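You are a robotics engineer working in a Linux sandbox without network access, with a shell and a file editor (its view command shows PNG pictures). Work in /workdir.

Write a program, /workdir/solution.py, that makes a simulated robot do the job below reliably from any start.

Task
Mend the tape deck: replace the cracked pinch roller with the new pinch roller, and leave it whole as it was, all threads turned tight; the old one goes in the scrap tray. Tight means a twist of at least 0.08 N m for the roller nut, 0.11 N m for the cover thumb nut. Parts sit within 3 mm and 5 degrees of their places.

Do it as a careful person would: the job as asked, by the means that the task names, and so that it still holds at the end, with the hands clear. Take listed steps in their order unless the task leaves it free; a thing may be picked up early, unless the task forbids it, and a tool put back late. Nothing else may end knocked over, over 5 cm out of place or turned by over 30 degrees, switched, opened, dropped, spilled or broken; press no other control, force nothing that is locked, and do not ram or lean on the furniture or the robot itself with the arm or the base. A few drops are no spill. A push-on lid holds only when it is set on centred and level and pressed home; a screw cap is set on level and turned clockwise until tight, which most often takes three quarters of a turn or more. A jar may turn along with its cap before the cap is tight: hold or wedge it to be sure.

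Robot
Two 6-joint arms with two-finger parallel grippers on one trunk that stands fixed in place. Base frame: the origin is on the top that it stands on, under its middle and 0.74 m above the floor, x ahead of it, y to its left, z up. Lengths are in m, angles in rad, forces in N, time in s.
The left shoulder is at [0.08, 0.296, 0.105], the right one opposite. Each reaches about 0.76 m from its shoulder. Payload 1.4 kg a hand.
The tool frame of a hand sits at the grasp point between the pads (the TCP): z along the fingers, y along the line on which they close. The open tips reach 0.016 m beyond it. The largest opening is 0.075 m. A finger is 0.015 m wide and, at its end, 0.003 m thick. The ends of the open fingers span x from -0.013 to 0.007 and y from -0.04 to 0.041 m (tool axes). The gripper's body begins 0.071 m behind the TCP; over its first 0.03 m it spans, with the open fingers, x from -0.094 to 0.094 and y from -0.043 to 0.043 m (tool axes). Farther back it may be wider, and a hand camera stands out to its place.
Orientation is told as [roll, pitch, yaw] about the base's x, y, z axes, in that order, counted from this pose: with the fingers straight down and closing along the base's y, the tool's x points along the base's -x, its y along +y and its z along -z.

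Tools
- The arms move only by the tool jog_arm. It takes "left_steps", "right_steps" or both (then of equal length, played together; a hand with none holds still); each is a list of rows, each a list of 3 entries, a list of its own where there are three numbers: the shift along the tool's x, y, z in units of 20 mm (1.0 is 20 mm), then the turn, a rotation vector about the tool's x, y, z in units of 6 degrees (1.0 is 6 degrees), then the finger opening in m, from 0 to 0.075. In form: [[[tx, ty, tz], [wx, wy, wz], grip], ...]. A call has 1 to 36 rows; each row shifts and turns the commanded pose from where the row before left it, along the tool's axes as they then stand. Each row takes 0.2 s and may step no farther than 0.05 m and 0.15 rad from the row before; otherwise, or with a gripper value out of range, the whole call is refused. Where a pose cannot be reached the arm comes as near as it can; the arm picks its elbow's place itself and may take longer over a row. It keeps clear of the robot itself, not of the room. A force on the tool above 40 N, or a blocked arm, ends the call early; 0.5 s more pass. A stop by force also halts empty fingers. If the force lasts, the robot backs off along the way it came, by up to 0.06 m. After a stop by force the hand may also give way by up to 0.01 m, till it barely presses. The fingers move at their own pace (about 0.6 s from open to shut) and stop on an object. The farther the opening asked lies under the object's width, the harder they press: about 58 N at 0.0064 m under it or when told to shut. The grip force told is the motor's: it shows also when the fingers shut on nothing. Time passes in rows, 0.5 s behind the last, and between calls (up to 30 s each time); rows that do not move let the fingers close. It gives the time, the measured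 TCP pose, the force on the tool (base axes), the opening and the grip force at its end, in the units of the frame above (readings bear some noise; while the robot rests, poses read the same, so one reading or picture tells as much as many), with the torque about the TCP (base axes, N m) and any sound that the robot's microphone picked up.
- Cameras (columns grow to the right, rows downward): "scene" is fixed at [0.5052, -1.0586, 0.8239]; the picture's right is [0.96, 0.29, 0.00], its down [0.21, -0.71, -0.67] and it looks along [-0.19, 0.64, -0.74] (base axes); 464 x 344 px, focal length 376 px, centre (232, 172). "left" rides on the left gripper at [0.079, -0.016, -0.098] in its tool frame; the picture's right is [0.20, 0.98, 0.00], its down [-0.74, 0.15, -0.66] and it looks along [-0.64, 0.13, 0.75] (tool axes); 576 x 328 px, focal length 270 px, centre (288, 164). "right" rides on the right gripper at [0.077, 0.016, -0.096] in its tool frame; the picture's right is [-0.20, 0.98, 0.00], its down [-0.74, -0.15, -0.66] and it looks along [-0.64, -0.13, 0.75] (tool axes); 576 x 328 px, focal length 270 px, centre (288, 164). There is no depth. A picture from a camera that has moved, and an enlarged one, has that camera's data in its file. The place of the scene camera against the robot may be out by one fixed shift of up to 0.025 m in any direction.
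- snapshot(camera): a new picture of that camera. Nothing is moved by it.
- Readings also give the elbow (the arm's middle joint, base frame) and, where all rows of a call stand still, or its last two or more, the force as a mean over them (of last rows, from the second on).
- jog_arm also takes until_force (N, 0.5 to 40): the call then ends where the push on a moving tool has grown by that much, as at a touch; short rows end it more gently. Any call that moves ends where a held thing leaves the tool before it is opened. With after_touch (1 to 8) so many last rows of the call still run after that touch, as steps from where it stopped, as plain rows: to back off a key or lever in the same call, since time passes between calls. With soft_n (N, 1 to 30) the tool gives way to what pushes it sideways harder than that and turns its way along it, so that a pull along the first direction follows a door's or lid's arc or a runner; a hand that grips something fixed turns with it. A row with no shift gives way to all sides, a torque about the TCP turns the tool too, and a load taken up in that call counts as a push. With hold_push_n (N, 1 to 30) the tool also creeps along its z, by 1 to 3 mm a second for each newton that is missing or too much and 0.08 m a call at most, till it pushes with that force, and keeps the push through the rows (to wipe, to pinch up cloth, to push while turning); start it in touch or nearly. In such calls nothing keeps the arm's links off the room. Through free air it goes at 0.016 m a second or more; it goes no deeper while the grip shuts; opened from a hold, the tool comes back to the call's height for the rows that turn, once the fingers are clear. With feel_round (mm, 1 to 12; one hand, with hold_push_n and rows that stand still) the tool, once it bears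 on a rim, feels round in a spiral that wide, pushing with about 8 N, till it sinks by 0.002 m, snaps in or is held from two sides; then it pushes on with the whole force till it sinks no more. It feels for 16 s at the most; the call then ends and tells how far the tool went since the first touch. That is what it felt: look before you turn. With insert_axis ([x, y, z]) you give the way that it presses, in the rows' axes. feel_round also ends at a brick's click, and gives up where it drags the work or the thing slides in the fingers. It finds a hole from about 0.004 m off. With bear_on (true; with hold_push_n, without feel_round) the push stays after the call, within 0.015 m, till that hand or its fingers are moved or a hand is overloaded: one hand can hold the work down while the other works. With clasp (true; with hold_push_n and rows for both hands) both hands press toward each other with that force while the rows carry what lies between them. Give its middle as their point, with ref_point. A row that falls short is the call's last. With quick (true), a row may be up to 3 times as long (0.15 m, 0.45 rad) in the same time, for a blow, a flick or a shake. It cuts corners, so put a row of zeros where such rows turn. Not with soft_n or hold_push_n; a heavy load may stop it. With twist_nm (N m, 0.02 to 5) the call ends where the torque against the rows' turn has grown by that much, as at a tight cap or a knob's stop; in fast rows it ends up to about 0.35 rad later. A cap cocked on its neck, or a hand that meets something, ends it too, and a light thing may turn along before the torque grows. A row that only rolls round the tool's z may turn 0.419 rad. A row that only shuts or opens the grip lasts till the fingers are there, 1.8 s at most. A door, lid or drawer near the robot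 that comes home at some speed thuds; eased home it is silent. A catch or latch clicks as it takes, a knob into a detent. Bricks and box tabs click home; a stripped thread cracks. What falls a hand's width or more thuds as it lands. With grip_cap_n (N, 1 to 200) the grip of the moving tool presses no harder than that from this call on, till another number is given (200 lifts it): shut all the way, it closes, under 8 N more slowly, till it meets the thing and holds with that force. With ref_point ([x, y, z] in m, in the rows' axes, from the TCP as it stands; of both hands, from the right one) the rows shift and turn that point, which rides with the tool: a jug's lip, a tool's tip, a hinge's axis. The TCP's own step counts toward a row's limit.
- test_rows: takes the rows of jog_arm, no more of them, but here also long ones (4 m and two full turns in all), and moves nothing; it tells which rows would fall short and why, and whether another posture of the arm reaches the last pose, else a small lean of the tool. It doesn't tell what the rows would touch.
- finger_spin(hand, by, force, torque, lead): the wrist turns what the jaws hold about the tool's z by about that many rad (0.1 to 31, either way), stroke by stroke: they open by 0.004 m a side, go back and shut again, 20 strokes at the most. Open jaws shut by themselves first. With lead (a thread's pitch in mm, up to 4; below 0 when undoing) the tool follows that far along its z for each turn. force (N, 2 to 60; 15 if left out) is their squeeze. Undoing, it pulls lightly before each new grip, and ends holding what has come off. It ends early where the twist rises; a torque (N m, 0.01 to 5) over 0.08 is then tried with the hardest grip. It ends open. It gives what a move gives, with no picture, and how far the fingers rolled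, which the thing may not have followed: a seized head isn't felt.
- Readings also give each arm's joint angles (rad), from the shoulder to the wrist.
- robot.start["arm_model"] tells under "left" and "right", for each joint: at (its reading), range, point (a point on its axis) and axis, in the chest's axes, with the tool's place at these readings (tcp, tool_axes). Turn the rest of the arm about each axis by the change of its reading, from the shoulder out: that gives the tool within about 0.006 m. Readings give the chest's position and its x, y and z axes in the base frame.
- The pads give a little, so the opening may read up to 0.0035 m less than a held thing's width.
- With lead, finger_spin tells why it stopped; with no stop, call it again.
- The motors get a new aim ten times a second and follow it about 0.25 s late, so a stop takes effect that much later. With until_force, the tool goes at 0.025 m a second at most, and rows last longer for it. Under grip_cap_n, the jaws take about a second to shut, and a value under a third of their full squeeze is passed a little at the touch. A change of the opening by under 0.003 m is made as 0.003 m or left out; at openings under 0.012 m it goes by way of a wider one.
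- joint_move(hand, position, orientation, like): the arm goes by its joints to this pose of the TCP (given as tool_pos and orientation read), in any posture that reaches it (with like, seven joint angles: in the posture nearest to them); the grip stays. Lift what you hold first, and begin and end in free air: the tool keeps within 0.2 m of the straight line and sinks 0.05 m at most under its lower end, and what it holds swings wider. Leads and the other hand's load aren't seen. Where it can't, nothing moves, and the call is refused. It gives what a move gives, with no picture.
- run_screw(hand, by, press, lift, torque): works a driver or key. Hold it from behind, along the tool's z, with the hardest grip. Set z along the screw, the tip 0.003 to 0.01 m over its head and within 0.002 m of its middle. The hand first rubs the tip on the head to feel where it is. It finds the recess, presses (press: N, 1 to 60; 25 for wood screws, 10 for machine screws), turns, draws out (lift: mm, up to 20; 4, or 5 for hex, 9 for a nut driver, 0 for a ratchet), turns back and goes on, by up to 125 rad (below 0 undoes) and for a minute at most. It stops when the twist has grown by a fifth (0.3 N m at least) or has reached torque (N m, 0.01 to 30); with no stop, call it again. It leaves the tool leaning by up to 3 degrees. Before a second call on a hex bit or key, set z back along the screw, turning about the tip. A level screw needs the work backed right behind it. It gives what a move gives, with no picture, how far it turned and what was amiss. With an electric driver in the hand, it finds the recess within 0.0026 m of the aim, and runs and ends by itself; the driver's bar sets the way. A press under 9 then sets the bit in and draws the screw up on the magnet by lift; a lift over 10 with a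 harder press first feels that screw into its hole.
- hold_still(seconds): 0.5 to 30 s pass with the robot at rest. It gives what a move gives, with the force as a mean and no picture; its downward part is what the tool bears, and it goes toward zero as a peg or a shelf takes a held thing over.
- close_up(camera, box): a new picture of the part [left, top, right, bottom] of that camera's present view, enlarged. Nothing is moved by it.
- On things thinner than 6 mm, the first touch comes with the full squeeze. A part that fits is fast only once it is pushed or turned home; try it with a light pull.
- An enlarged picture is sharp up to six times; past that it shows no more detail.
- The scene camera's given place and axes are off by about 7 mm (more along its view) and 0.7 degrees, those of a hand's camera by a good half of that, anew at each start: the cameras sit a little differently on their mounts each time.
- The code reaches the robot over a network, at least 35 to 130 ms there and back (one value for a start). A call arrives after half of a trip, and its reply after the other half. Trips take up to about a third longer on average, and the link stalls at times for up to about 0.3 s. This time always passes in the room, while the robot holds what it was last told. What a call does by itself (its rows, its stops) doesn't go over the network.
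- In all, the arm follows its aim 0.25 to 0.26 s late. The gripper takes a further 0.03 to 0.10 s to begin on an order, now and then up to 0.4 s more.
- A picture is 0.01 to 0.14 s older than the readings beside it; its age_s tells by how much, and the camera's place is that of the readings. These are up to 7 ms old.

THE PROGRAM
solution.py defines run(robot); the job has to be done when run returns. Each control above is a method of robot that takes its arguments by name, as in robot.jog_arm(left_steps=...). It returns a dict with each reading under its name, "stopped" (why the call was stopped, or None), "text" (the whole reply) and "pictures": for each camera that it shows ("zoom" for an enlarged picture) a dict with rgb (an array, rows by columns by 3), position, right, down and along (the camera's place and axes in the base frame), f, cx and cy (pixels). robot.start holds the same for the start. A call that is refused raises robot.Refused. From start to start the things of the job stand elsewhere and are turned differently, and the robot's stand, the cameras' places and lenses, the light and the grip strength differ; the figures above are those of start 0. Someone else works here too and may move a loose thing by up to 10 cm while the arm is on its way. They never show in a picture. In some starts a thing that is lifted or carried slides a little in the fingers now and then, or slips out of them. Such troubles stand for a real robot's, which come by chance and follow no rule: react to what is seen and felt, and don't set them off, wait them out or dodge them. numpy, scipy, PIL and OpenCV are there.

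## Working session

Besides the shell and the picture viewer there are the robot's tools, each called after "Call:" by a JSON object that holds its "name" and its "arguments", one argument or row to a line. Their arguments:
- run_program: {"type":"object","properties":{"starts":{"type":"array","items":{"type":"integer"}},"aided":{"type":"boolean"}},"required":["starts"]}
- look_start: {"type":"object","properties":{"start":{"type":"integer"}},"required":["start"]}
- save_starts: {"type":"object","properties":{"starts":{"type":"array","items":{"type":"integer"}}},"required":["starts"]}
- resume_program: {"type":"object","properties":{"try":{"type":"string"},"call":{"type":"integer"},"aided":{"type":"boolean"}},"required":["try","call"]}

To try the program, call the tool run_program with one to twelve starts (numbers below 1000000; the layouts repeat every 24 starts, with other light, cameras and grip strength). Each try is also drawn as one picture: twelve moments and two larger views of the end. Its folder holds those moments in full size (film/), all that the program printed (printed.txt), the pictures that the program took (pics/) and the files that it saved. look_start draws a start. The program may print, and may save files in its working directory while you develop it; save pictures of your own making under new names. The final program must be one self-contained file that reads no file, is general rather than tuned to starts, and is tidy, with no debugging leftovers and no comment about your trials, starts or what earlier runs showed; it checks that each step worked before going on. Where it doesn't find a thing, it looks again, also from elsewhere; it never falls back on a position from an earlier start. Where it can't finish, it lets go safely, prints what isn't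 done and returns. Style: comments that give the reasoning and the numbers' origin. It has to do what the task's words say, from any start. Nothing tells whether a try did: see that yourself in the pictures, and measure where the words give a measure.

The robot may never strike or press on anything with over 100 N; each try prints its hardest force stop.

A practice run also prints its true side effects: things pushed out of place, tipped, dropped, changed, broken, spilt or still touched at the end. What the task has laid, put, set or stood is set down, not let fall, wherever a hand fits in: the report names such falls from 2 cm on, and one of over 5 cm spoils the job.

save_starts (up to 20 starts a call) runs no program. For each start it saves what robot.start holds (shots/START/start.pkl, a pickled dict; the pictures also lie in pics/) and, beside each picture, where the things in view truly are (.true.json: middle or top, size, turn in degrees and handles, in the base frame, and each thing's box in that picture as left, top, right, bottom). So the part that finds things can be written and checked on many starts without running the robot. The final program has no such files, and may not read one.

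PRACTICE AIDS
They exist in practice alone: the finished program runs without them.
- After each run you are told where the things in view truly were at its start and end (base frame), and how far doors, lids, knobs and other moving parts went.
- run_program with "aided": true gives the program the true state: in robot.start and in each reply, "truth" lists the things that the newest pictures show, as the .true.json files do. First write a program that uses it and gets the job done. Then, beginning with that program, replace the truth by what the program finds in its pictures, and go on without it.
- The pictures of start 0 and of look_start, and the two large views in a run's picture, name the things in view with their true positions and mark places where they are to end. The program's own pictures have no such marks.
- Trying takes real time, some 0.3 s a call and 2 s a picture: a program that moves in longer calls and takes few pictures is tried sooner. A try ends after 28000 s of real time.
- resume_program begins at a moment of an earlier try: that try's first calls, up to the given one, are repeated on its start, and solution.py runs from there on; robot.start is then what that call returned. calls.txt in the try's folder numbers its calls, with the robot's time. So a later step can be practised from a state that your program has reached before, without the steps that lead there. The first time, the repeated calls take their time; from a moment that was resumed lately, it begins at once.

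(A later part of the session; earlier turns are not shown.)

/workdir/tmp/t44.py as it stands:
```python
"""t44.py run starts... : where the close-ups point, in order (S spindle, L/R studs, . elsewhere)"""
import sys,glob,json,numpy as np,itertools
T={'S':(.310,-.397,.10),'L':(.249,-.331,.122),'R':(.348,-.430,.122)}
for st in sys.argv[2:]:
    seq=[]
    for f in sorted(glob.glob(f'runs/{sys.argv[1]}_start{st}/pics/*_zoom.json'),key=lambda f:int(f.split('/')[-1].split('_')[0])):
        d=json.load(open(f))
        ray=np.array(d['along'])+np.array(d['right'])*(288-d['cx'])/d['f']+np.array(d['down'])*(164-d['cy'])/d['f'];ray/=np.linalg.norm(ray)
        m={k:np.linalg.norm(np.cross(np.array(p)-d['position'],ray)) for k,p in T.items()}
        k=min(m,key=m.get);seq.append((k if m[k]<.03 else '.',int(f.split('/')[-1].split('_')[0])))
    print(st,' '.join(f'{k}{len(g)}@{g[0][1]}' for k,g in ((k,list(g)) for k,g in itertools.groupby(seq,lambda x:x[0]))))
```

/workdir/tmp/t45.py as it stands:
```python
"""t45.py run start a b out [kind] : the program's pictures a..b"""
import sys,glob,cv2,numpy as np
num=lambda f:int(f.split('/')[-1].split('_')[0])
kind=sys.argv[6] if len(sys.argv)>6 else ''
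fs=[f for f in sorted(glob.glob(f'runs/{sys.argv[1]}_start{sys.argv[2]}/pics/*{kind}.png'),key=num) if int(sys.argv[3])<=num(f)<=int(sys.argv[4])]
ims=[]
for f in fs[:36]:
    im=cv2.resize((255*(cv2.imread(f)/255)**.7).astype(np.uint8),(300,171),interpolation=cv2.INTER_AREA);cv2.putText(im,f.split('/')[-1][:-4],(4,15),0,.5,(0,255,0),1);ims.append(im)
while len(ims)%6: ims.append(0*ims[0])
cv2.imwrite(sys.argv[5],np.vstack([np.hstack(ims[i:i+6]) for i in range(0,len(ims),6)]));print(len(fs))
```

```bash
cd /workdir && python3 tmp/t43.py 041 tmp/a.png 265 266 267 268 269 270 271 272 273 274 275 283 && python3 tmp/t44.py 041 265 266 267 268 269 270 271 272 273 274 275 283 | cut -c1-700
```

```text
265 R1@5 L1@28 .2@110 R1@119 .2@189 S1@216 R2@282 S2@291 .2@306 S2@322 .4@348 S4@374 .2@396 S5@408 R2@436 S14@449 .2@573 L13@584 .2@677 R14@690
266 .1@5 L1@24 .2@107 R1@116 .2@184 S1@210 .2@277 S2@286 .2@300 S2@315 .4@334 S3@356 .2@374 S3@384 .2@403 S13@416 .2@537 L13@548 .2@646 R13@656
267 S1@5 L1@27 .1@115 L1@119 R1@123 .2@192 S1@218 .2@285 S2@294 .2@310 S2@322 .4@344 S4@365 .2@387 S7@397 .2@438 S13@450 .1@579 L13@584 .2@687 R13@699
268 S1@5 L1@26 .2@109 R1@118 .2@191 S1@218 .2@290 S2@299 .2@317 S2@329 .4@348 S7@369 .2@411 S5@423 .2@453 S13@465 .1@597 L14@603 .2@704 R14@716
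269 .1@5 L1@24 .2@107 R1@116 .2@185 S1@212 .2@286 S2@295 .2@312 S2@324 .4@345 S4@366 .2@387 S4@404 .2@430 S13@441 .2@568 L13@578 .2@677 R15@691
270 .1@7 L1@27 .2@117 R1@126 .2@198 S1@226 .2@288 S2@298 .2@312 S2@325 .4@345 S5@370 .2@407 S4@419 .2@439 S13@452 .2@571 L12@585 .2@682 R15@694
271 .1@5 L1@24 .1@106 L1@110 R1@115 .2@184 S1@210 .2@275 S2@284 .2@298 S2@310 .4@328 S7@353 .2@390 S4@401 .2@423 S13@435 .1@555 L15@561 .2@673 R14@686
272 .1@5 L1@27 .2@107 R1@116 .2@188 S1@214 .2@282 S2@291 .2@305 S2@320 .4@338 S4@360 .2@380 S4@390 .2@411 S12@423 .2@534 L14@546 .2@647 R13@657
273 R1@5 L1@26 .2@108 R1@117 .2@187 S1@215 .2@279 S2@288 .2@303 S2@315 .4@333 S4@355 .2@376 S5@386 .2@417 S13@428 .2@551 L12@561 .2@656 R13@667
274 S1@5 L1@27 .1@106 L1@110 R1@115 .2@187 S1@214 .2@281 S2@290 .2@305 S2@317 .4@334 S4@359 .2@378 S4@391 .2@414 S14@424 .1@543 L15@550 .2@668 R13@680
275 .1@5 L1@24 .2@108 R1@117 .2@193 S1@220 .2@289 S2@298 .2@315 S2@327 .3@349 S2@374 .4@379 S8@400 .2@436 S3@448 .2@465 S13@477 .2@600 L13@612 .2@706 R14@716
283 S1@5 L1@27 .2@115 R1@124 .2@198 S1@227 R2@295 S2@305 .2@321 S2@334 .24@351 S5@548 .2@578 S4@588 .2@610 S13@624 .2@741 L13@756 .2@854 R16@869
```

View /workdir/tmp/a.png

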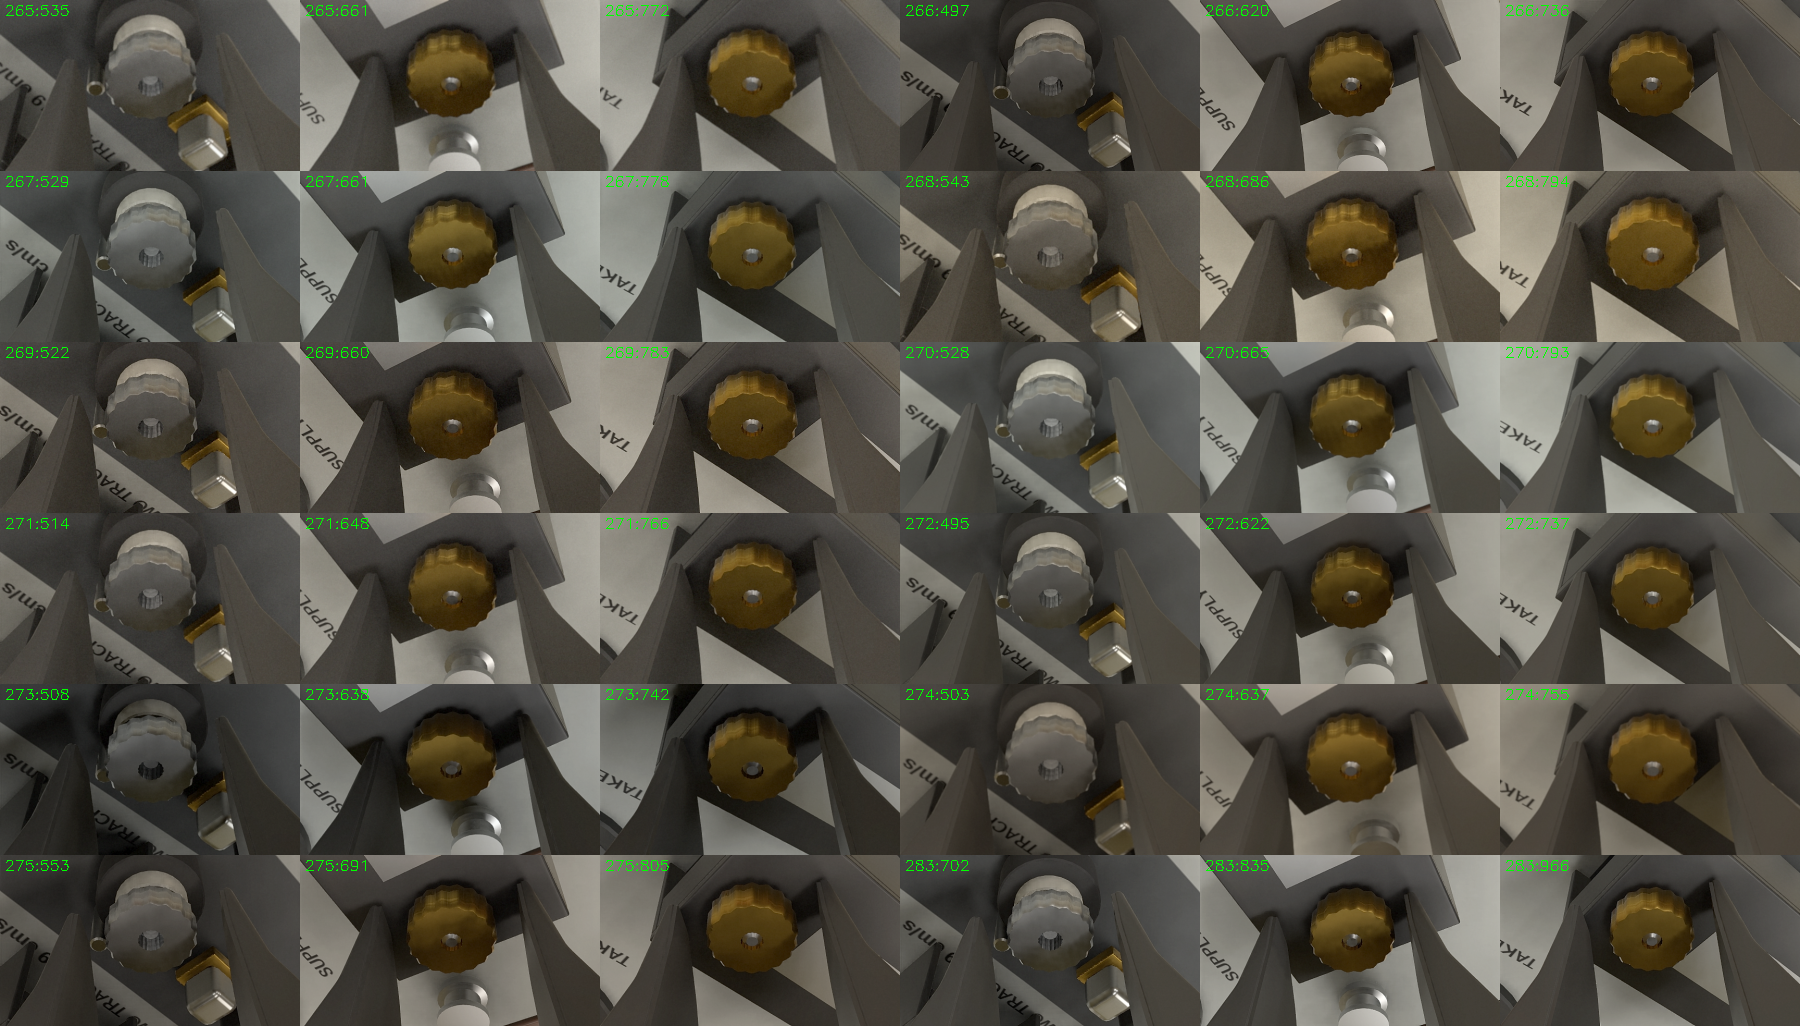

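View /workdir/runs/041_start283/film.png

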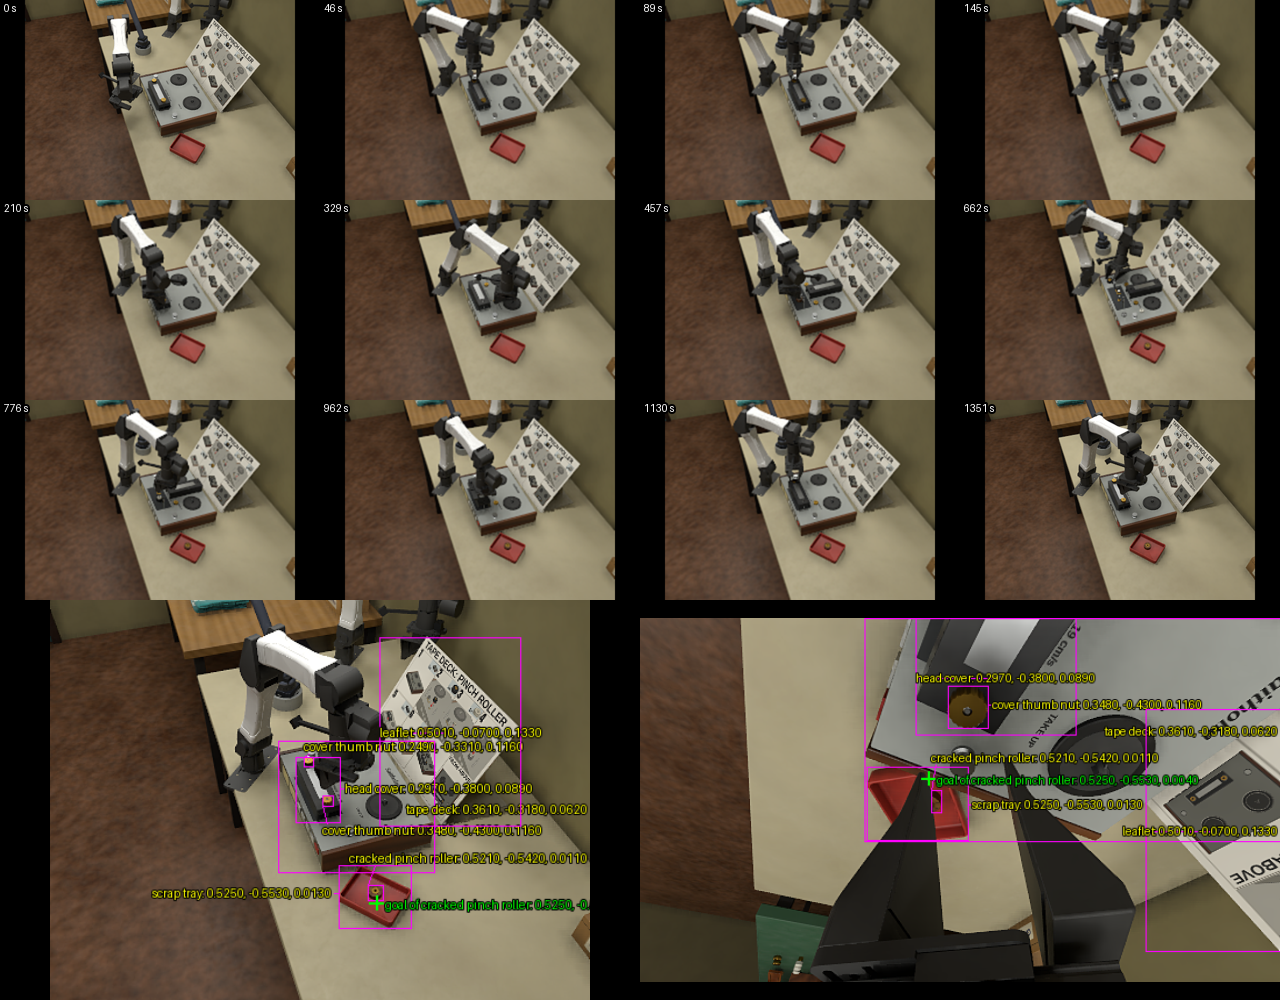

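```bash
cd /workdir && python3 tmp/t45.py 041 283 352 470 tmp/a.png; python3 tmp/t45.py 041 283 471 580 tmp/b.png; awk '$1>=340 && $1<=540 {print $4}' runs/041_start283/calls.txt | uniq -c | awk '{printf "%s×%s ", $1,$2}' | cut -c1-2500
```

```text
31
36
2×test_rows 3×jog_arm 1×snapshot 1×close_up 2×jog_arm 1×snapshot 1×close_up 6×test_rows 3×jog_arm 1×snapshot 1×close_up 1×jog_arm 1×snapshot 7×jog_arm 1×snapshot 1×close_up 5×test_rows 2×jog_arm 1×snapshot 1×close_up 2×jog_arm 1×snapshot 1×close_up 6×test_rows 2×jog_arm 1×snapshot 1×close_up 1×jog_arm 1×snapshot 7×jog_arm 1×snapshot 1×close_up 5×test_rows 2×jog_arm 1×snapshot 1×close_up 2×jog_arm 1×snapshot 1×close_up 5×test_rows 2×jog_arm 1×snapshot 1×close_up 1×jog_arm 1×snapshot 2×jog_arm 1×snapshot 1×close_up 5×test_rows 2×jog_arm 1×snapshot 1×close_up 2×jog_arm 1×snapshot 1×close_up 6×test_rows 2×jog_arm 1×snapshot 1×close_up 1×jog_arm 1×snapshot 3×jog_arm 1×snapshot 1×close_up 5×test_rows 2×jog_arm 1×snapshot 1×close_up 2×jog_arm 1×snapshot 1×close_up 5×test_rows 3×jog_arm 1×snapshot 1×close_up 1×jog_arm 1×snapshot 3×jog_arm 1×snapshot 1×close_up 3×jog_arm 1×snapshot 1×close_up 1×jog_arm 1×snapshot 1×close_up 7×jog_arm 1×snapshot 1×close_up 2×jog_arm 1×snapshot 1×close_up 3×jog_arm 1×snapshot 1×close_up 3×test_rows 3×jog_arm 1×snapshot 1×close_up 1×jog_arm 1×snapshot 1×jog_arm 1×snapshot 1×close_up 3×jog_arm 1×snapshot 1×close_up 1×jog_arm 1×snapshot 
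```

View /workdir/tmp/a.png

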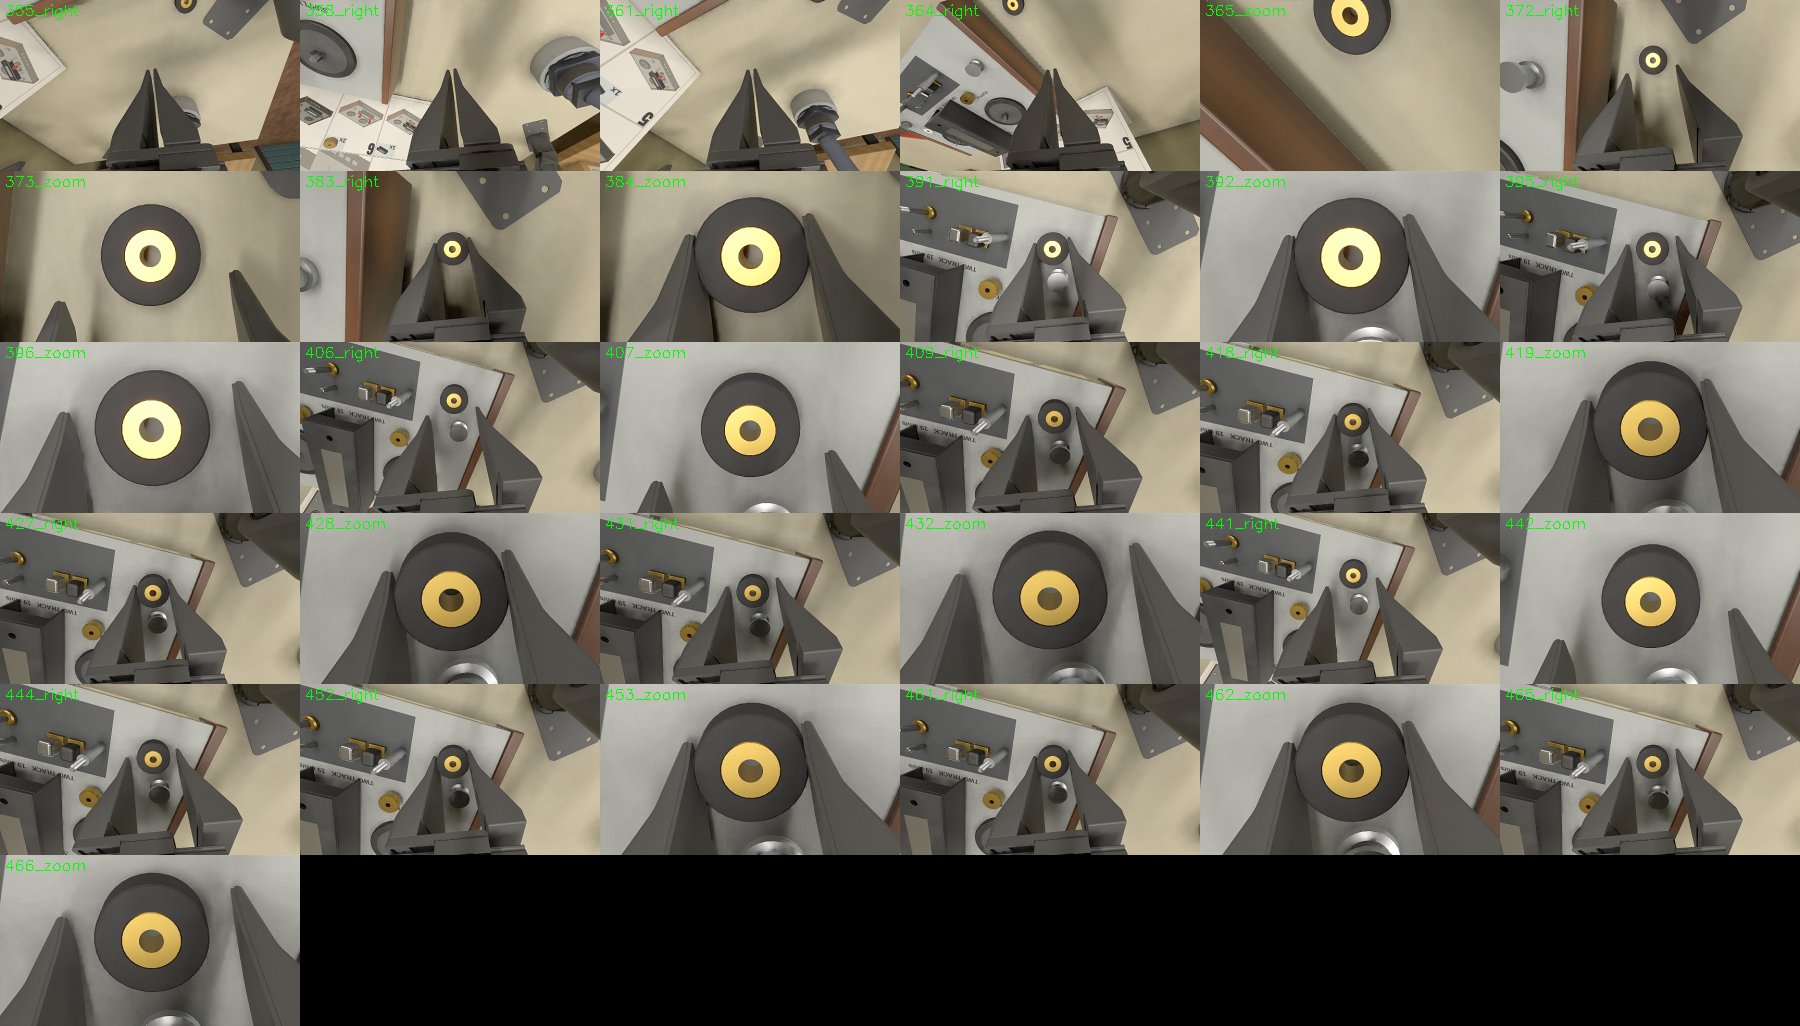

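View /workdir/tmp/b.png

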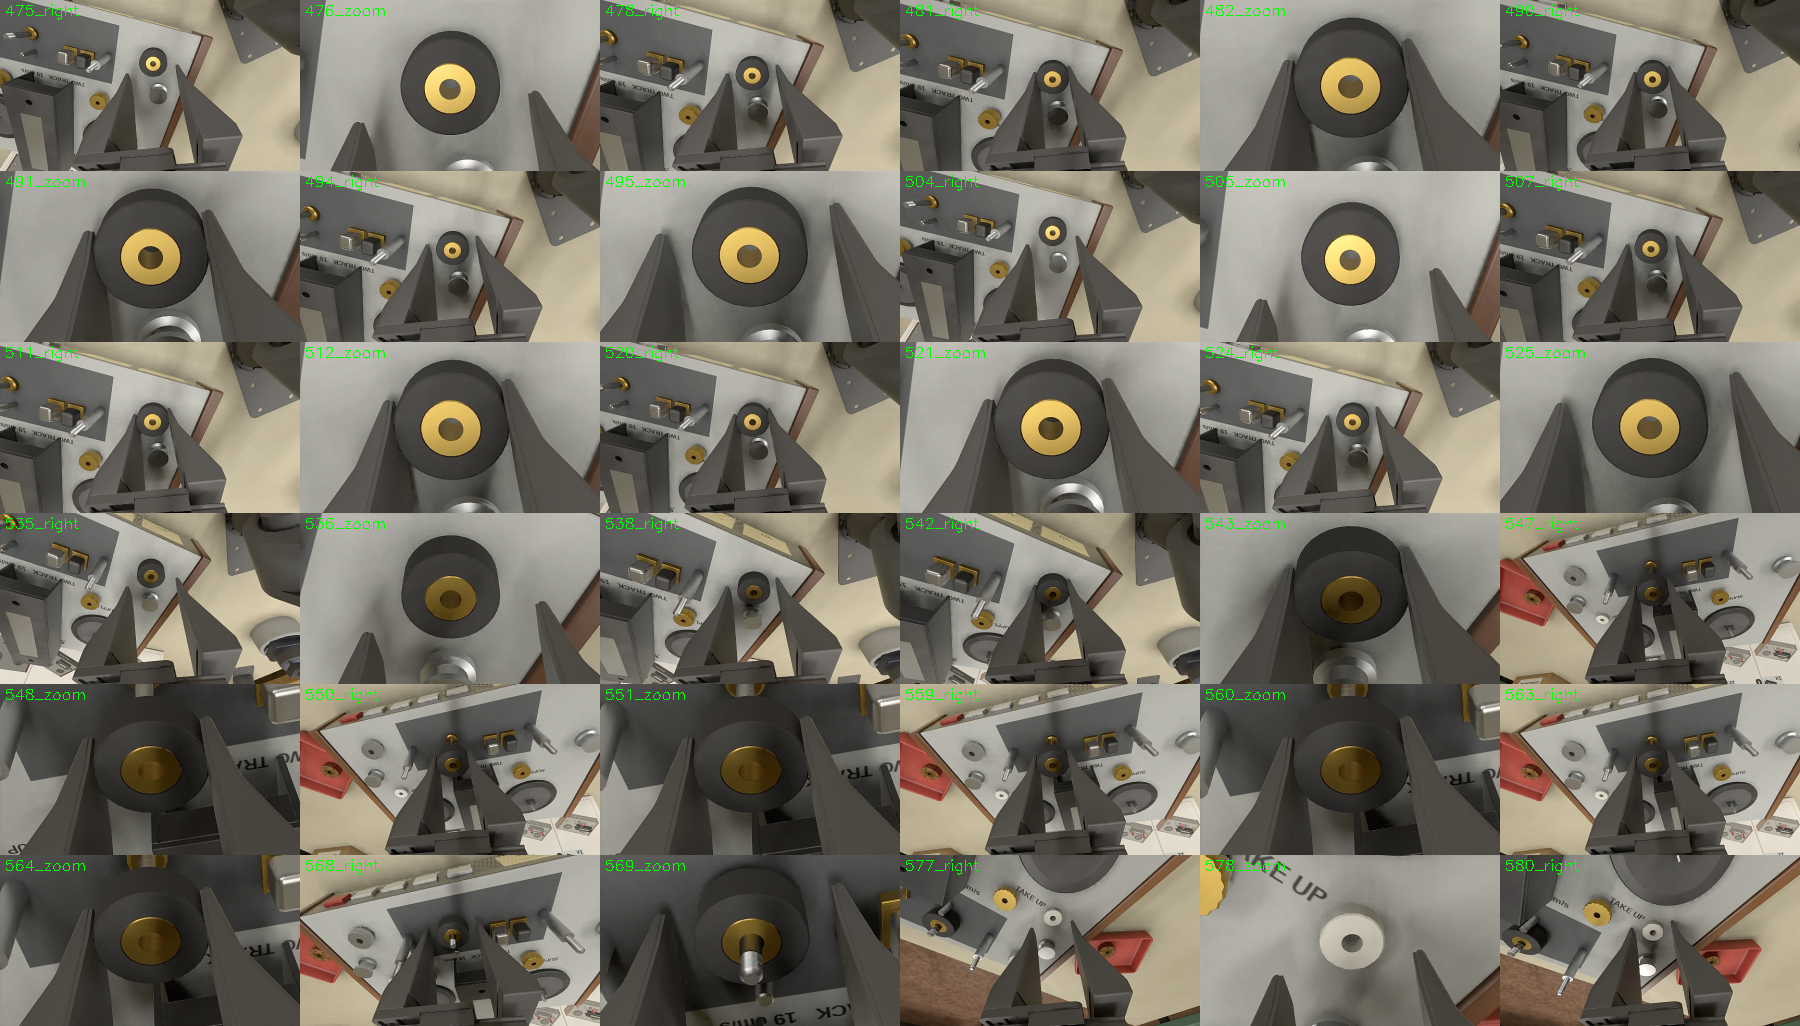

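```bash
cd /workdir && ls src dev && grep -n "^def \|^class \|^    def " solution.py
```

```text
dev:
build.sh
droplib.py
e1.py
e10.py
e11.py
e12.py
e13.py
e14.py
e15.py
e16.py
e17.py
e18.py
e19.py
e2.py
e20.py
e21.py
e22.py
e23.py
e24.py
e3.py
e4.py
e5.py
e6.py
e7.py
e8.py
e9.py
final.sh
harness.py
xlib.py

src:
10_geometry.py
20_edges.py
30_shapes.py
40_arm.py
50_eyes.py
60_job.py
65_steps.py
28:class Failure(Exception):
32:class Cramped(Failure):
36:class Lost(Failure):
40:class Blocked(Lost):
46:def wrapped(angle):
50:def ramp(total, step):
57:def turn(vector):
61:def turn_vector(matrix):
65:def frame(point=(0, 0, 0), axes=None):
73:def inverse(pose):
77:def apply(pose, points):
81:def nudged(pose, step):
86:def difference(pose, other):
94:def upright(point, yaw):
99:def leaning(yaw, lean):
104:def yaw_of(tool):
108:def lean_of(tool):
112:def level(point, yaw=0.0):
117:def tilt_of(pose):
121:def heading(pose):
125:def raised(pose, height):
129:def backed(tool, distance):
134:class Solid:
137:    def __init__(self, corners):
140:    def beyond(self, points):
143:    def gap(self, pose, other):
148:def read_pose(reading):
153:class Kinematics:
157:    def __init__(self, start):
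168:    def forward(self, joints):
178:    def pose(self, joints):
181:    def solve(self, target, joints, low, high):
206:def line(a, b, outward, count, polarity):
213:def circle(centre, radius, count, polarity):
219:def rectangle(x0, x1, y0, y1, z, spacing, polarity):
227:def facing(outline, eye):
232:def box(x0, x1, y0, y1, z0, z1):
236:def drum(x, y, radius, z0, z1):
240:class Picture:
243:    def __init__(self, data):
253:    def project(self, view, points):
257:    def mask(self, view, solids, margin=3):
267:    def shows(self, view, points, hidden=None):
274:    def normals(self, view, outline):
282:    def sample(self, image, pixels):
286:    def edges(self, pixels, normals, polarity, reach):
304:class Fit:
311:    def __init__(self, picture, world, guess, outline, spread, reaches, least_contrast=10):
339:class TopView:
342:    def __init__(self, picture, view, centre, reach, cell, hidden=None):
353:    def edge_maps(self):
360:    def scores(self, maps, points, weights):
369:    def best(self, score_map, yaws, allowed=True):
378:    def find(self, outline, yaws=(0,), allowed=True):
386:    def find_body(self, outline, pose, allowed):
408:def deck_outline(eye):
436:class Part:
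444:    def __init__(self, name, home, tip, clear, berth):
450:    def grip_across(self, span, gap=15 * MM):
454:    def on_pin(self):
457:    def pin_heights(self):
460:    def radius(self):
463:    def overhangs_pin(self, pose):
466:    def corners(self):
470:class Ring(Part):
476:    def __init__(self, name, radii, height, home, tip, berth):
490:    def outline(self, eye, whole):
504:    def lying(self, propped):
515:class Nut(Ring):
520:    def __init__(self, name, radii, height, home, tip, berth, pitch, twist):
526:class Cover(Part):
537:    def __init__(self):
540:    def outline(self, eye, _whole):
544:    def top(self):
548:    def lying(self, propped):
566:def finger_outline(opening):
577:def hand_solids(opening):
586:def hand_bodies(opening):
600:class Arm:
615:    def __init__(self, robot):
630:    def take(self, reply):
638:    def model(self, joints):
641:    def pose(self, joints=None):
644:    def joints_for(self, pose, near=None):
653:    def reached(self, pose):
659:    def reaches(self, pose):
662:    def shoulder(self):
665:    def reach(self):
668:    def easy_yaw(self, point):
673:    def roll_range(self, point):
687:    def friction(self):
692:    def learn(self, seen, refit):
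711:    def rows(self, commands):
727:    def leeway(self, poses):
738:    def play(self, commands, **options):
753:    def regain(self):
761:    def path(self, poses, pace, spin):
780:    def follow(self, path, dither=0.0, press=0.0, **options):
796:    def move(self, *poses, pace=0.025, spin=0.22, **options):
799:    def recentre(self):
807:    def trim(self, target, held=np.eye(4), within=0.5 * MM, yaw_within=3 * DEG):
836:    def sinking(self, depth):
842:    def set_grip(self, opening, **options):
849:def anywhere(_points):
853:class Eyes:
858:    def __init__(self, robot, arm, cover, rings):
864:    def snapshot(self, camera='right'):
867:    def close_up(self, view, point, zoom):
873:    def view(self):
876:    def hand_mask(self, picture):
879:    def pose_of(self, thing):
882:    def solids(self, but=None):
886:    def fit_fingers(self):
898:    def track(self, spread, reaches):
915:    def look(self, refit=False):
924:    def catch_deck(self, tries, least_count):
943:    def enlarge(self, thing, view):
948:    def fit(self, thing, world, guess, spread, picture=None):
964:    def best_fit(self, thing, guesses, spread):
969:    def measure(self, thing, *guesses, least_share=0):
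980:    def gauge(self, thing, heights):
990:    def measure_held(self, thing):
1009:    def screened(self, thing):
1015:    def floors(self, points, thing):
1028:    def storeys(self):
1031:    def search(self, thing, centre, reach, allowed=anywhere):
1046:    def search_floors(self, thing, middle):
1052:    def rummage(self, thing, ways, picture, hidden, spot, reach, cell, allowed=anywhere):
1060:    def suspects(self, ring, middle):
1083:    def nearer(self, pose, height):
1088:    def examine(self, thing, spots):
1114:    def search_tray(self, centre, reach):
1133:class Hand:
1143:    def __init__(self, robot, cover, rings):
1153:    def move(self, *poses, slack=0.0, **options):
1167:    def give_way(self, target):
1176:    def check_hold(self):
1182:    def route(self, target):
1196:    def travel(self, target, opening=None):
1210:    def visit(self, target, opening=None):
1218:    def station(self, x, y, roll, height=TRAVEL):
1222:    def choose(self, poses, thing, floor, approach):
1256:    def yaws_at(self, point):
1261:    def find_deck(self):
1281:    def calibrate(self):
1288:    def survey(self, near, height=TRAVEL):
1301:    def hunt(self, thing):
1329:    def find_tray(self):
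1338:    def sight(self, thing, reach=0.012):
1350:    def grasp(self, ring, yaw, lean=0.0):
1358:    def short_of(self, thing, grasp, room=0.018):
1363:    def choose_grip(self, thing):
1374:    def cover_grip(self):
1385:    def find_room(self, ring):
1406:    def reach_for(self, thing):
1424:    def settle(self, target, within, yaw_within):
1429:    def close_on(self, thing, force=25):
1433:    def check_grip(self, thing):
1438:    def take(self, thing):
1455:    def holding_at(self, point, yaw):
1459:    def slide(self, height, pace=2.5 * MM):
1465:    def draw_off(self):
1478:    def let_go(self):
1484:    def release(self):
1489:    def lowered(self, pose, floor):
1494:    def stand_up(self):
1520:    def set_down(self):
1539:    def line_up(self, target):
1551:    def lower_home(self):
1565:    def put_on(self, yaw):
1592:    def put_in_tray(self):
1616:    def in_tray(self, thing):
1620:    def shift(self, thing, put, arrived):
1644:    def retire(self):
1660:    def stroke(self, nut, angle, spin=0.25, **options):
1670:    def roll(self, nut, pose):
1675:    def regrip(self, nut, yaw):
1686:    def comes_up(self):
1696:    def unscrew(self, nut):
1725:    def screw_on(self, nut):
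1753:    def tighten(self, nut, low):
1768:class Job:
1771:    def __init__(self, robot):
1783:    def park(self, part):
1787:    def scrap(self, part):
1791:    def mount(self, part, yaw):
1795:    def fasten(self, nut):
1807:    def steps(self):
1824:def run(robot):
```

```bash
cd /workdir && sed -n 1133,1460p solution.py
```

```text
class Hand:
    """Finds, takes, carries and puts the parts."""
    TRAVEL = 0.155      # the TCP's height at which fingers and a held ring pass over the studs
    CEILING = 0.19      # higher up, the wrist is at its end and the hand leans
    # Places over the deck, with the wrist's roll in degrees, from which its edges show well.
    STATIONS = ((-0.07, 0, -50), (-0.07, 0, 50), (0.07, 0, 60), (0.07, 0, -50), (0, 0.09, -30))
    # Places over the deck and beside it from which the camera covers all that the arm can reach.
    LOOKOUTS = np.array([(-260, 70), (-240, 120), (-150, 60), (-70, 10), (-60, 110), (60, -10), (60, 110),
                         (150, 50), (130, -80), (0, -110)]) * MM

    def __init__(self, robot, cover, rings):
        self.robot, self.cover = robot, cover
        self.arm = Arm(robot)
        self.eyes = Eyes(robot, self.arm, cover, rings)
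        self.carried = None
        self.tray = None
        self.shunned = []       # poses that the hand did not get to

    # ------------------------------------------------------------ getting about

    def move(self, *poses, slack=0.0, **options):
        """A move that has to arrive, and to keep what it carries. Near its own body or a joint's
        end the robot may cut it short; it is then taken up again, slowly."""
        arm = self.arm
        played = arm.move(*poses, **options)
        for _ in range(2):
            if not played and not arm.reading['stopped']:
                played = arm.move(poses[-1], pace=6 * MM)
        self.check_hold()
        miss = np.linalg.norm((arm.pose() - poses[-1])[:3, 3])
        # In free air the soft arm ends up to 11 mm off, and more when it is stretched out.
        if arm.reading['stopped'] or miss > max(slack, 11 * MM, 0.035 * arm.reach()):
            self.give_way(poses[-1])

    def give_way(self, target):
        """Stops pressing on what is in the way, rises a little, and shuns the target from now on."""
        arm = self.arm
        self.shunned.append(target)
        arm.goal = arm.joints.copy()
        arm.move(raised(arm.pose(), np.clip(self.CEILING - arm.pose()[2, 3], 0, 0.015)), pace=5 * MM)
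        arm.recentre()
        raise Blocked('the hand is blocked')

    def check_hold(self):
        thing = self.carried
        if thing is not None and self.arm.opening < thing.span - 4 * MM:
            self.let_go()
            raise Lost(f'the {thing.name} is lost')

    def route(self, target):
        """Up, round the shoulder in an arc, so as to keep clear of the arm's own foot, and down."""
        arm = self.arm
        here, shoulder = arm.pose(arm.goal), arm.shoulder()
        height = max(self.TRAVEL, here[2, 3], target[2, 3])
        if np.linalg.norm(difference(target, here) / np.repeat([15 * MM, 10 * DEG], 3) * [1, 1, 0, 1, 1, 1]) < 1:
            height = max(here[2, 3], target[2, 3])
        ends = np.array([(np.linalg.norm((pose[:3, 3] - shoulder)[:2]), arm.easy_yaw(pose[:3, 3]),
                          wrapped(yaw_of(pose) - arm.easy_yaw(pose[:3, 3]))) for pose in (here, target)])
        count = int(np.max(np.abs(ends[1] - ends[0])[1:] / [25 * DEG, 100 * DEG])) + 1
        arc = [upright((*(shoulder[:2] + radius * np.array([np.cos(angle), np.sin(angle)])), height), angle + roll)
               for radius, angle, roll in np.linspace(*ends, count + 1)[1:-1]]
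        return [raised(here, height - here[2, 3]), *arc, raised(target, height - target[2, 3]), target]

    def travel(self, target, opening=None):
        """The fingers take a new opening only when they are up, clear of everything."""
        arm = self.arm
        up, *across, target = self.route(target)
        if up[2, 3] > arm.pose(arm.goal)[2, 3] + 3 * MM:
            self.move(up, pace=0.015)
        arm.regain()
        arm.grip = opening or arm.grip
        # The long cover's ends would dip in a fast swing.
        self.move(*across, **({'pace': 0.015, 'spin': 0.13} if self.carried is self.cover else {}))
        arm.recentre()
        if target[2, 3] < across[-1][2, 3] - 1 * MM:
            self.move(target, pace=0.012)

    def visit(self, target, opening=None):
        """Travels to a pose that can be done without; tells whether it got there."""
        try:
            self.travel(target, opening)
        except Blocked:
            return False
        return True

    def station(self, x, y, roll, height=TRAVEL):
        point = np.array([x, y, height])
        return upright(point, self.arm.easy_yaw(point) + roll * DEG)

    def choose(self, poses, thing, floor, approach):
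        """Of tool poses at a thing, the one with most room, up to 10 mm, from all that stands about
        and from the robot itself; approach(pose) is where the hand comes from."""
        arm = self.arm
        foot = [drum(0, 0, 50, 0, 52), drum(0, 0, 36, 0, 100), drum(0, 0, 20, 0, 400)]      # the trunk
        foot += [corners + [*arm.kinematics.points[0][:2], 0]
                 for corners in (drum(0, 0, 42, 0, 70), drum(0, 0, 58, 70, 140))]           # the shoulder
        around = [*OBSTACLES, *self.eyes.solids(but=thing), *(apply(inverse(arm.deck), corners) for corners in foot)]
        around = [Solid(corners) for corners in around if corners[:, 2].max() > floor + 3 * MM]
        hand = [Solid(corners) for corners in hand_bodies(thing.opening)]

        def cost(pose):
            """Leaning and rolling count against a pose, and so does having been blocked near it."""
            roll = wrapped(yaw_of(pose) - arm.easy_yaw(pose[:3, 3]))
            blocked = sum(np.linalg.norm(difference(pose, other) / np.repeat([0.05, 25 * DEG], 3)) < 1
                          for other in self.shunned)
            return ((0.15 * lean_of(pose) + 0.005 * abs(roll)) / DEG + 10 * blocked) * MM

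        def room(pose, least):
            """The slower checks are left out once the room is known to be under the least."""
            gap = min(part.gap(at, solid) for at in (pose, approach(pose)) for part in hand for solid in around)
            if gap < least or not arm.reaches(pose):
                return -1
            return min(gap, arm.leeway([*self.route(approach(pose)), pose]) + 2 * MM)

        best, merit = None, -1
        for pose in sorted(poses, key=cost):
            least = max(merit + cost(pose), -1 * MM)
            if least < 10 * MM and (found := room(pose, least)) > least:
                best, merit = pose, found - cost(pose)
        if best is None:
            raise Cramped(f'the hand has no room at the {thing.name}')
        return best

    def yaws_at(self, point):
        return self.arm.easy_yaw(point) + np.arange(-110, 111, 10) * DEG

    # ------------------------------------------------------------ finding

    def find_deck(self):
        """Till the wrist's offsets are known, the hand stays 10 mm higher than it travels later."""
        arm, eyes, height = self.arm, self.eyes, self.TRAVEL + 0.01
        arm.grip = WIDE
        arm.move(raised(arm.pose(), height - arm.pose()[2, 3]))
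        for _ in range(3):
            scene, middle = eyes.snapshot('scene'), np.r_[arm.kinematics.points[0][:2] + [0.2, 0], 0.071]
            top = TopView(scene, inverse(scene.camera), middle, 0.7, 5 * MM)
            score, pose = top.find(DECK_PLAN, np.arange(0, 360, 4) * DEG)
            if score > 0.4:
                arm.deck = raised(pose, -pose[2, 3])
                # Over something dark a fingertip does not show; it is then looked at from elsewhere.
                poses = [self.station(*station, height) for station in ((0, 0, 0), *self.STATIONS)]
                if (any(self.visit(pose) and eyes.fit_fingers() for pose in poses)
                        and self.visit(poses[0]) and eyes.catch_deck(700, 90)):
                    return
            # The arm may be hiding the deck: swing it aside and look again.
            arm.follow(np.linspace(arm.goal, [-1.2, *arm.goal[1:]], 15))
        raise Failure('the tape deck was not found')

    def calibrate(self):
        """Pictures from poses that differ in place and roll tell the joints' offsets. Rolled to the
        right, the camera sees only some 70 samples of the deck's outline."""
        seen = sum(self.visit(self.station(*station)) and self.eyes.catch_deck(40, 50) for station in self.STATIONS)
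        if seen < 3:
            raise Failure('the deck is not seen well enough to work on it')

    def survey(self, near, height=TRAVEL):
        """Takes pictures from one lookout after another, first those that face a point.
        Gives the middle of what each shows."""
        arm, views = self.arm, []
        for point in np.c_[self.LOOKOUTS, np.full(len(self.LOOKOUTS), height)]:
            for yaw in arm.easy_yaw(point) + np.array([-40, 15, 70]) * DEG:
                views.append((point[:2] + 0.04 * np.array([np.cos(yaw), np.sin(yaw)]), upright(point, yaw)))
        for middle, pose in sorted(views, key=lambda view: np.linalg.norm(view[0] - near[:2])):
            opening = None if self.carried else 0.004       # shut fingers hide least
            if arm.leeway(self.route(pose)) > 0 and self.visit(pose, opening):
                self.eyes.look()
                yield middle

    def hunt(self, thing):
        """Looks for a thing on all that it may stand on. What has been seen before may have fallen:
        back on its pin, or over."""
        eyes, fallen = self.eyes, thing.place is not None
        # What has not been seen yet is sought on the arm's own side of the deck first.
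        near, thing.askew = thing.place[:3, 3].copy() if fallen else np.array([-0.3, 0.08, 0]), False
        height = self.TRAVEL + 0.015 * (thing is self.cover)        # lodged on the heads, it stands 0.14 m high
        if fallen and self.visit(upright((*thing.home[:2], height), 90 * DEG), WIDE):
            eyes.look()
            gauged = eyes.gauge(thing, thing.pin_heights())
            if eyes.examine(thing, [level((*thing.home[:2], z)) for z in thing.pin_heights()]) or gauged:
                return
        for middle in self.survey(near, height):
            finds = eyes.search_floors(thing, middle)
            for score, pose in finds:
                if score > 0.5:
                    # By its top alone, one ring may pass for another that stands farther off.
                    sure = eyes.measure(thing, pose, least_share=0.75 if fallen else 0.55)
                    if fallen and eyes.examine(thing, [pose]) or sure:
                        return
            if thing is self.cover:
                spots = [[eyes.nearer(finds[0][1], rise) for rise in (0, 0.012, 0.024, 0.036)]]
            else:
                spots = [[spot] for spot in eyes.suspects(thing, middle)] if fallen else []
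            if any(eyes.examine(thing, some) for some in spots):
                return
        raise Failure(f'the {thing.name} was not found')

    def find_tray(self):
        """The far side of the deck from the arm is searched first."""
        for middle in self.survey(np.array([0.3, 0.05]) if self.tray is None else self.tray[:2, 3]):
            score, pose = self.eyes.search_tray(middle, 0.3)
            if score > 1.2:
                self.tray = pose
                return
        raise Failure('the scrap tray was not found')

    def sight(self, thing, reach=0.012):
        """Finds a thing near its place in the latest picture. If it is half hidden, the grip will tell."""
        if thing.askew:
            self.eyes.measure(thing, thing.place)
            return
        score, pose = self.eyes.search(thing, thing.place[:3, 3], reach)
        # On a shiny nut the search may take the foot for the top, so the known place is tried too.
        if not (score > 0.25 and self.eyes.measure(thing, pose, thing.place) or self.eyes.screened(thing)):
            raise Lost(f'the {thing.name} is lost')

    # ------------------------------------------------------------ taking

    def grasp(self, ring, yaw, lean=0.0):
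        """The tool's pose for gripping a ring. Leant about its closing line, the pads stay upright. They pinch
        10 mm beyond the TCP, and reach 7 mm below the ring's middle, but not down to its floor."""
        tool, middle = leaning(yaw, lean), apply(ring.place, ring.middle)
        bottom = max(ring.corners()[:, 2].min() + 1.8 * MM, middle[2] - 7 * MM)
        lowest = apply(tool, np.vstack([FINGER_OUTER, FINGER_INNER]) * MM)[:, 2].min()
        return frame((*(middle - apply(tool, (0, 0, 0.01)))[:2], bottom - lowest), tool[:3, :3])

    def short_of(self, thing, grasp, room=0.018):
        """The hand drawn back from a grasp past the thing's top; 18 mm past it, the fingers do not hide it."""
        depth = thing.height if thing is self.cover else min(np.ptp(thing.corners()[:, 2]), thing.width)
        return backed(grasp, depth + room)

    def choose_grip(self, thing):
        """A function that gives the tool's pose for gripping a thing, wherever that is seen by then."""
        thing.grip_across(thing.width)
        if thing is self.cover:
            grip = self.cover_grip()
            return lambda: thing.place @ grip
        if not thing.on_pin():
            return partial(self.grasp, thing, *self.find_room(thing))
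        # Below the roller nut, the capstan and the heads leave room for the fingers on one line only.
        return partial(self.grasp, thing, self.arm.easy_yaw(thing.home) if isinstance(thing, Nut) else 90 * DEG)

    def cover_grip(self):
        """The tool's pose in the cover's frame. It is held low, so that the hand can lift it over the studs
        without leaning. After a fall it is taken higher up, where there is room, and as square as the wrist can."""
        cover = self.cover
        if not cover.askew:
            return upright((0, 0, 22 * MM), 0)
        cover.opening = WIDE
        poses = [self.arm.reached(cover.place @ upright((x * MM, 0, 32 * MM), 0)) for x in (0, -12, 12)]
        pose = self.choose(poses, cover, cover.corners()[:, 2].min(), partial(self.short_of, cover))
        return inverse(cover.place) @ pose

    def find_room(self, ring):
        """The yaw and the lean for a loose ring: across its rim or, on edge, by its faces. Where room is short, the
        fingers open less. To be stood up, a ring that lies over on the cover is taken from its top's side."""
        middle, axis = apply(ring.place, ring.middle), ring.place[:2, 2]
        yaws = self.yaws_at(middle)
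        share = np.abs(axis[1] * np.cos(yaws) - axis[0] * np.sin(yaws))     # of its axis along the closing line
        rim, faces = yaws[share < np.sin(12 * DEG)], yaws[share > np.cos(15 * DEG)]
        leans = np.array([0, 15, -15, 30, -30, -40]) * DEG
        sets = [(span, gap, list(product(some, leans)))
                for gap in (15 * MM, 7 * MM) for span, some in ((ring.width, rim), (ring.height, faces))]
        if tilt_of(ring.place) > 45 * DEG and np.linalg.norm(middle - self.cover.top()) < 0.03:
            sets.insert(0, (ring.width, 15 * MM, [way for way in product(rim, (40 * DEG, -40 * DEG))
                                                  if not ring.BOSS or leaning(*way)[:2, 2] @ axis < 0.3]))
        for span, gap, ways in sets:
            ring.grip_across(span, gap)
            poses = [self.grasp(ring, *way) for way in ways]
            with suppress(Cramped):
                best = self.choose(poses, ring, ring.corners()[:, 2].min(), partial(self.short_of, ring))
                return next(way for way, pose in zip(ways, poses) if pose is best)
        raise Cramped(f'the hand has no room at the {ring.name}')

    def reach_for(self, thing):
        """Brings the open fingers round a thing."""
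        grasp = self.choose_grip(thing)
        self.travel(self.short_of(thing, grasp()), thing.opening)
        self.eyes.look(refit=True)
        self.sight(thing)
        if not thing.askew:
            thing.place = level(thing.place[:3, 3], yaw_of(grasp()))
        target = grasp()
        above = self.short_of(thing, target, 2 * MM)
        if thing.opening < thing.span + 10 * MM:
            self.move(above, pace=0.008)
            self.settle(above, 0.7 * MM, 2 * thing.yaw_within)
        self.move(above, target, pace=0.008)
        if thing.place[2, 3] > 0.05:        # on the table the deck is too far to tell the pose better
            self.eyes.look()
        self.settle(target, 0.7 * MM, 2 * thing.yaw_within)

    def settle(self, target, within, yaw_within):
        self.arm.trim(target, within=within, yaw_within=yaw_within)
        if np.linalg.norm((self.arm.pose() - target)[:3, 3]) > 4 * MM:
            self.give_way(target)

    def close_on(self, thing, force=25):
        self.arm.set_grip(0, grip_cap_n=force)
        self.check_grip(thing)

    def check_grip(self, thing):
        if abs(self.arm.opening - thing.span) > 3.5 * MM:
            self.arm.set_grip(thing.opening)
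            raise Lost(f'the {thing.name} is lost')

    def take(self, thing):
        """Grips a thing and notes how it sits in the hand, while it still stands level."""
        if isinstance(thing, Nut) and thing.on_pin():
            return self.unscrew(thing)
        self.reach_for(thing)
        self.close_on(thing)
        if thing.place[2, 3] > 0.05:
            self.eyes.look()
        else:
            self.eyes.picture = self.eyes.snapshot()
        tool = self.arm.pose()
        # The fingers have centred it between them.
        thing.place[:2, 3] -= tool[:2, 1] * apply(inverse(tool) @ thing.place, thing.middle)[1]
        self.eyes.measure(thing, thing.place)
        thing.grip_across(thing.span)
        thing.held, self.carried = inverse(self.arm.pose()) @ thing.place, thing

    def holding_at(self, point, yaw):
        """The tool's pose that holds the carried thing level on the point."""
        return level(point, yaw) @ inverse(self.carried.held)

    def slide(self, height, pace=2.5 * MM):
        """Moves the carried thing straight along its pin; gives the height that its underside got to."""
```

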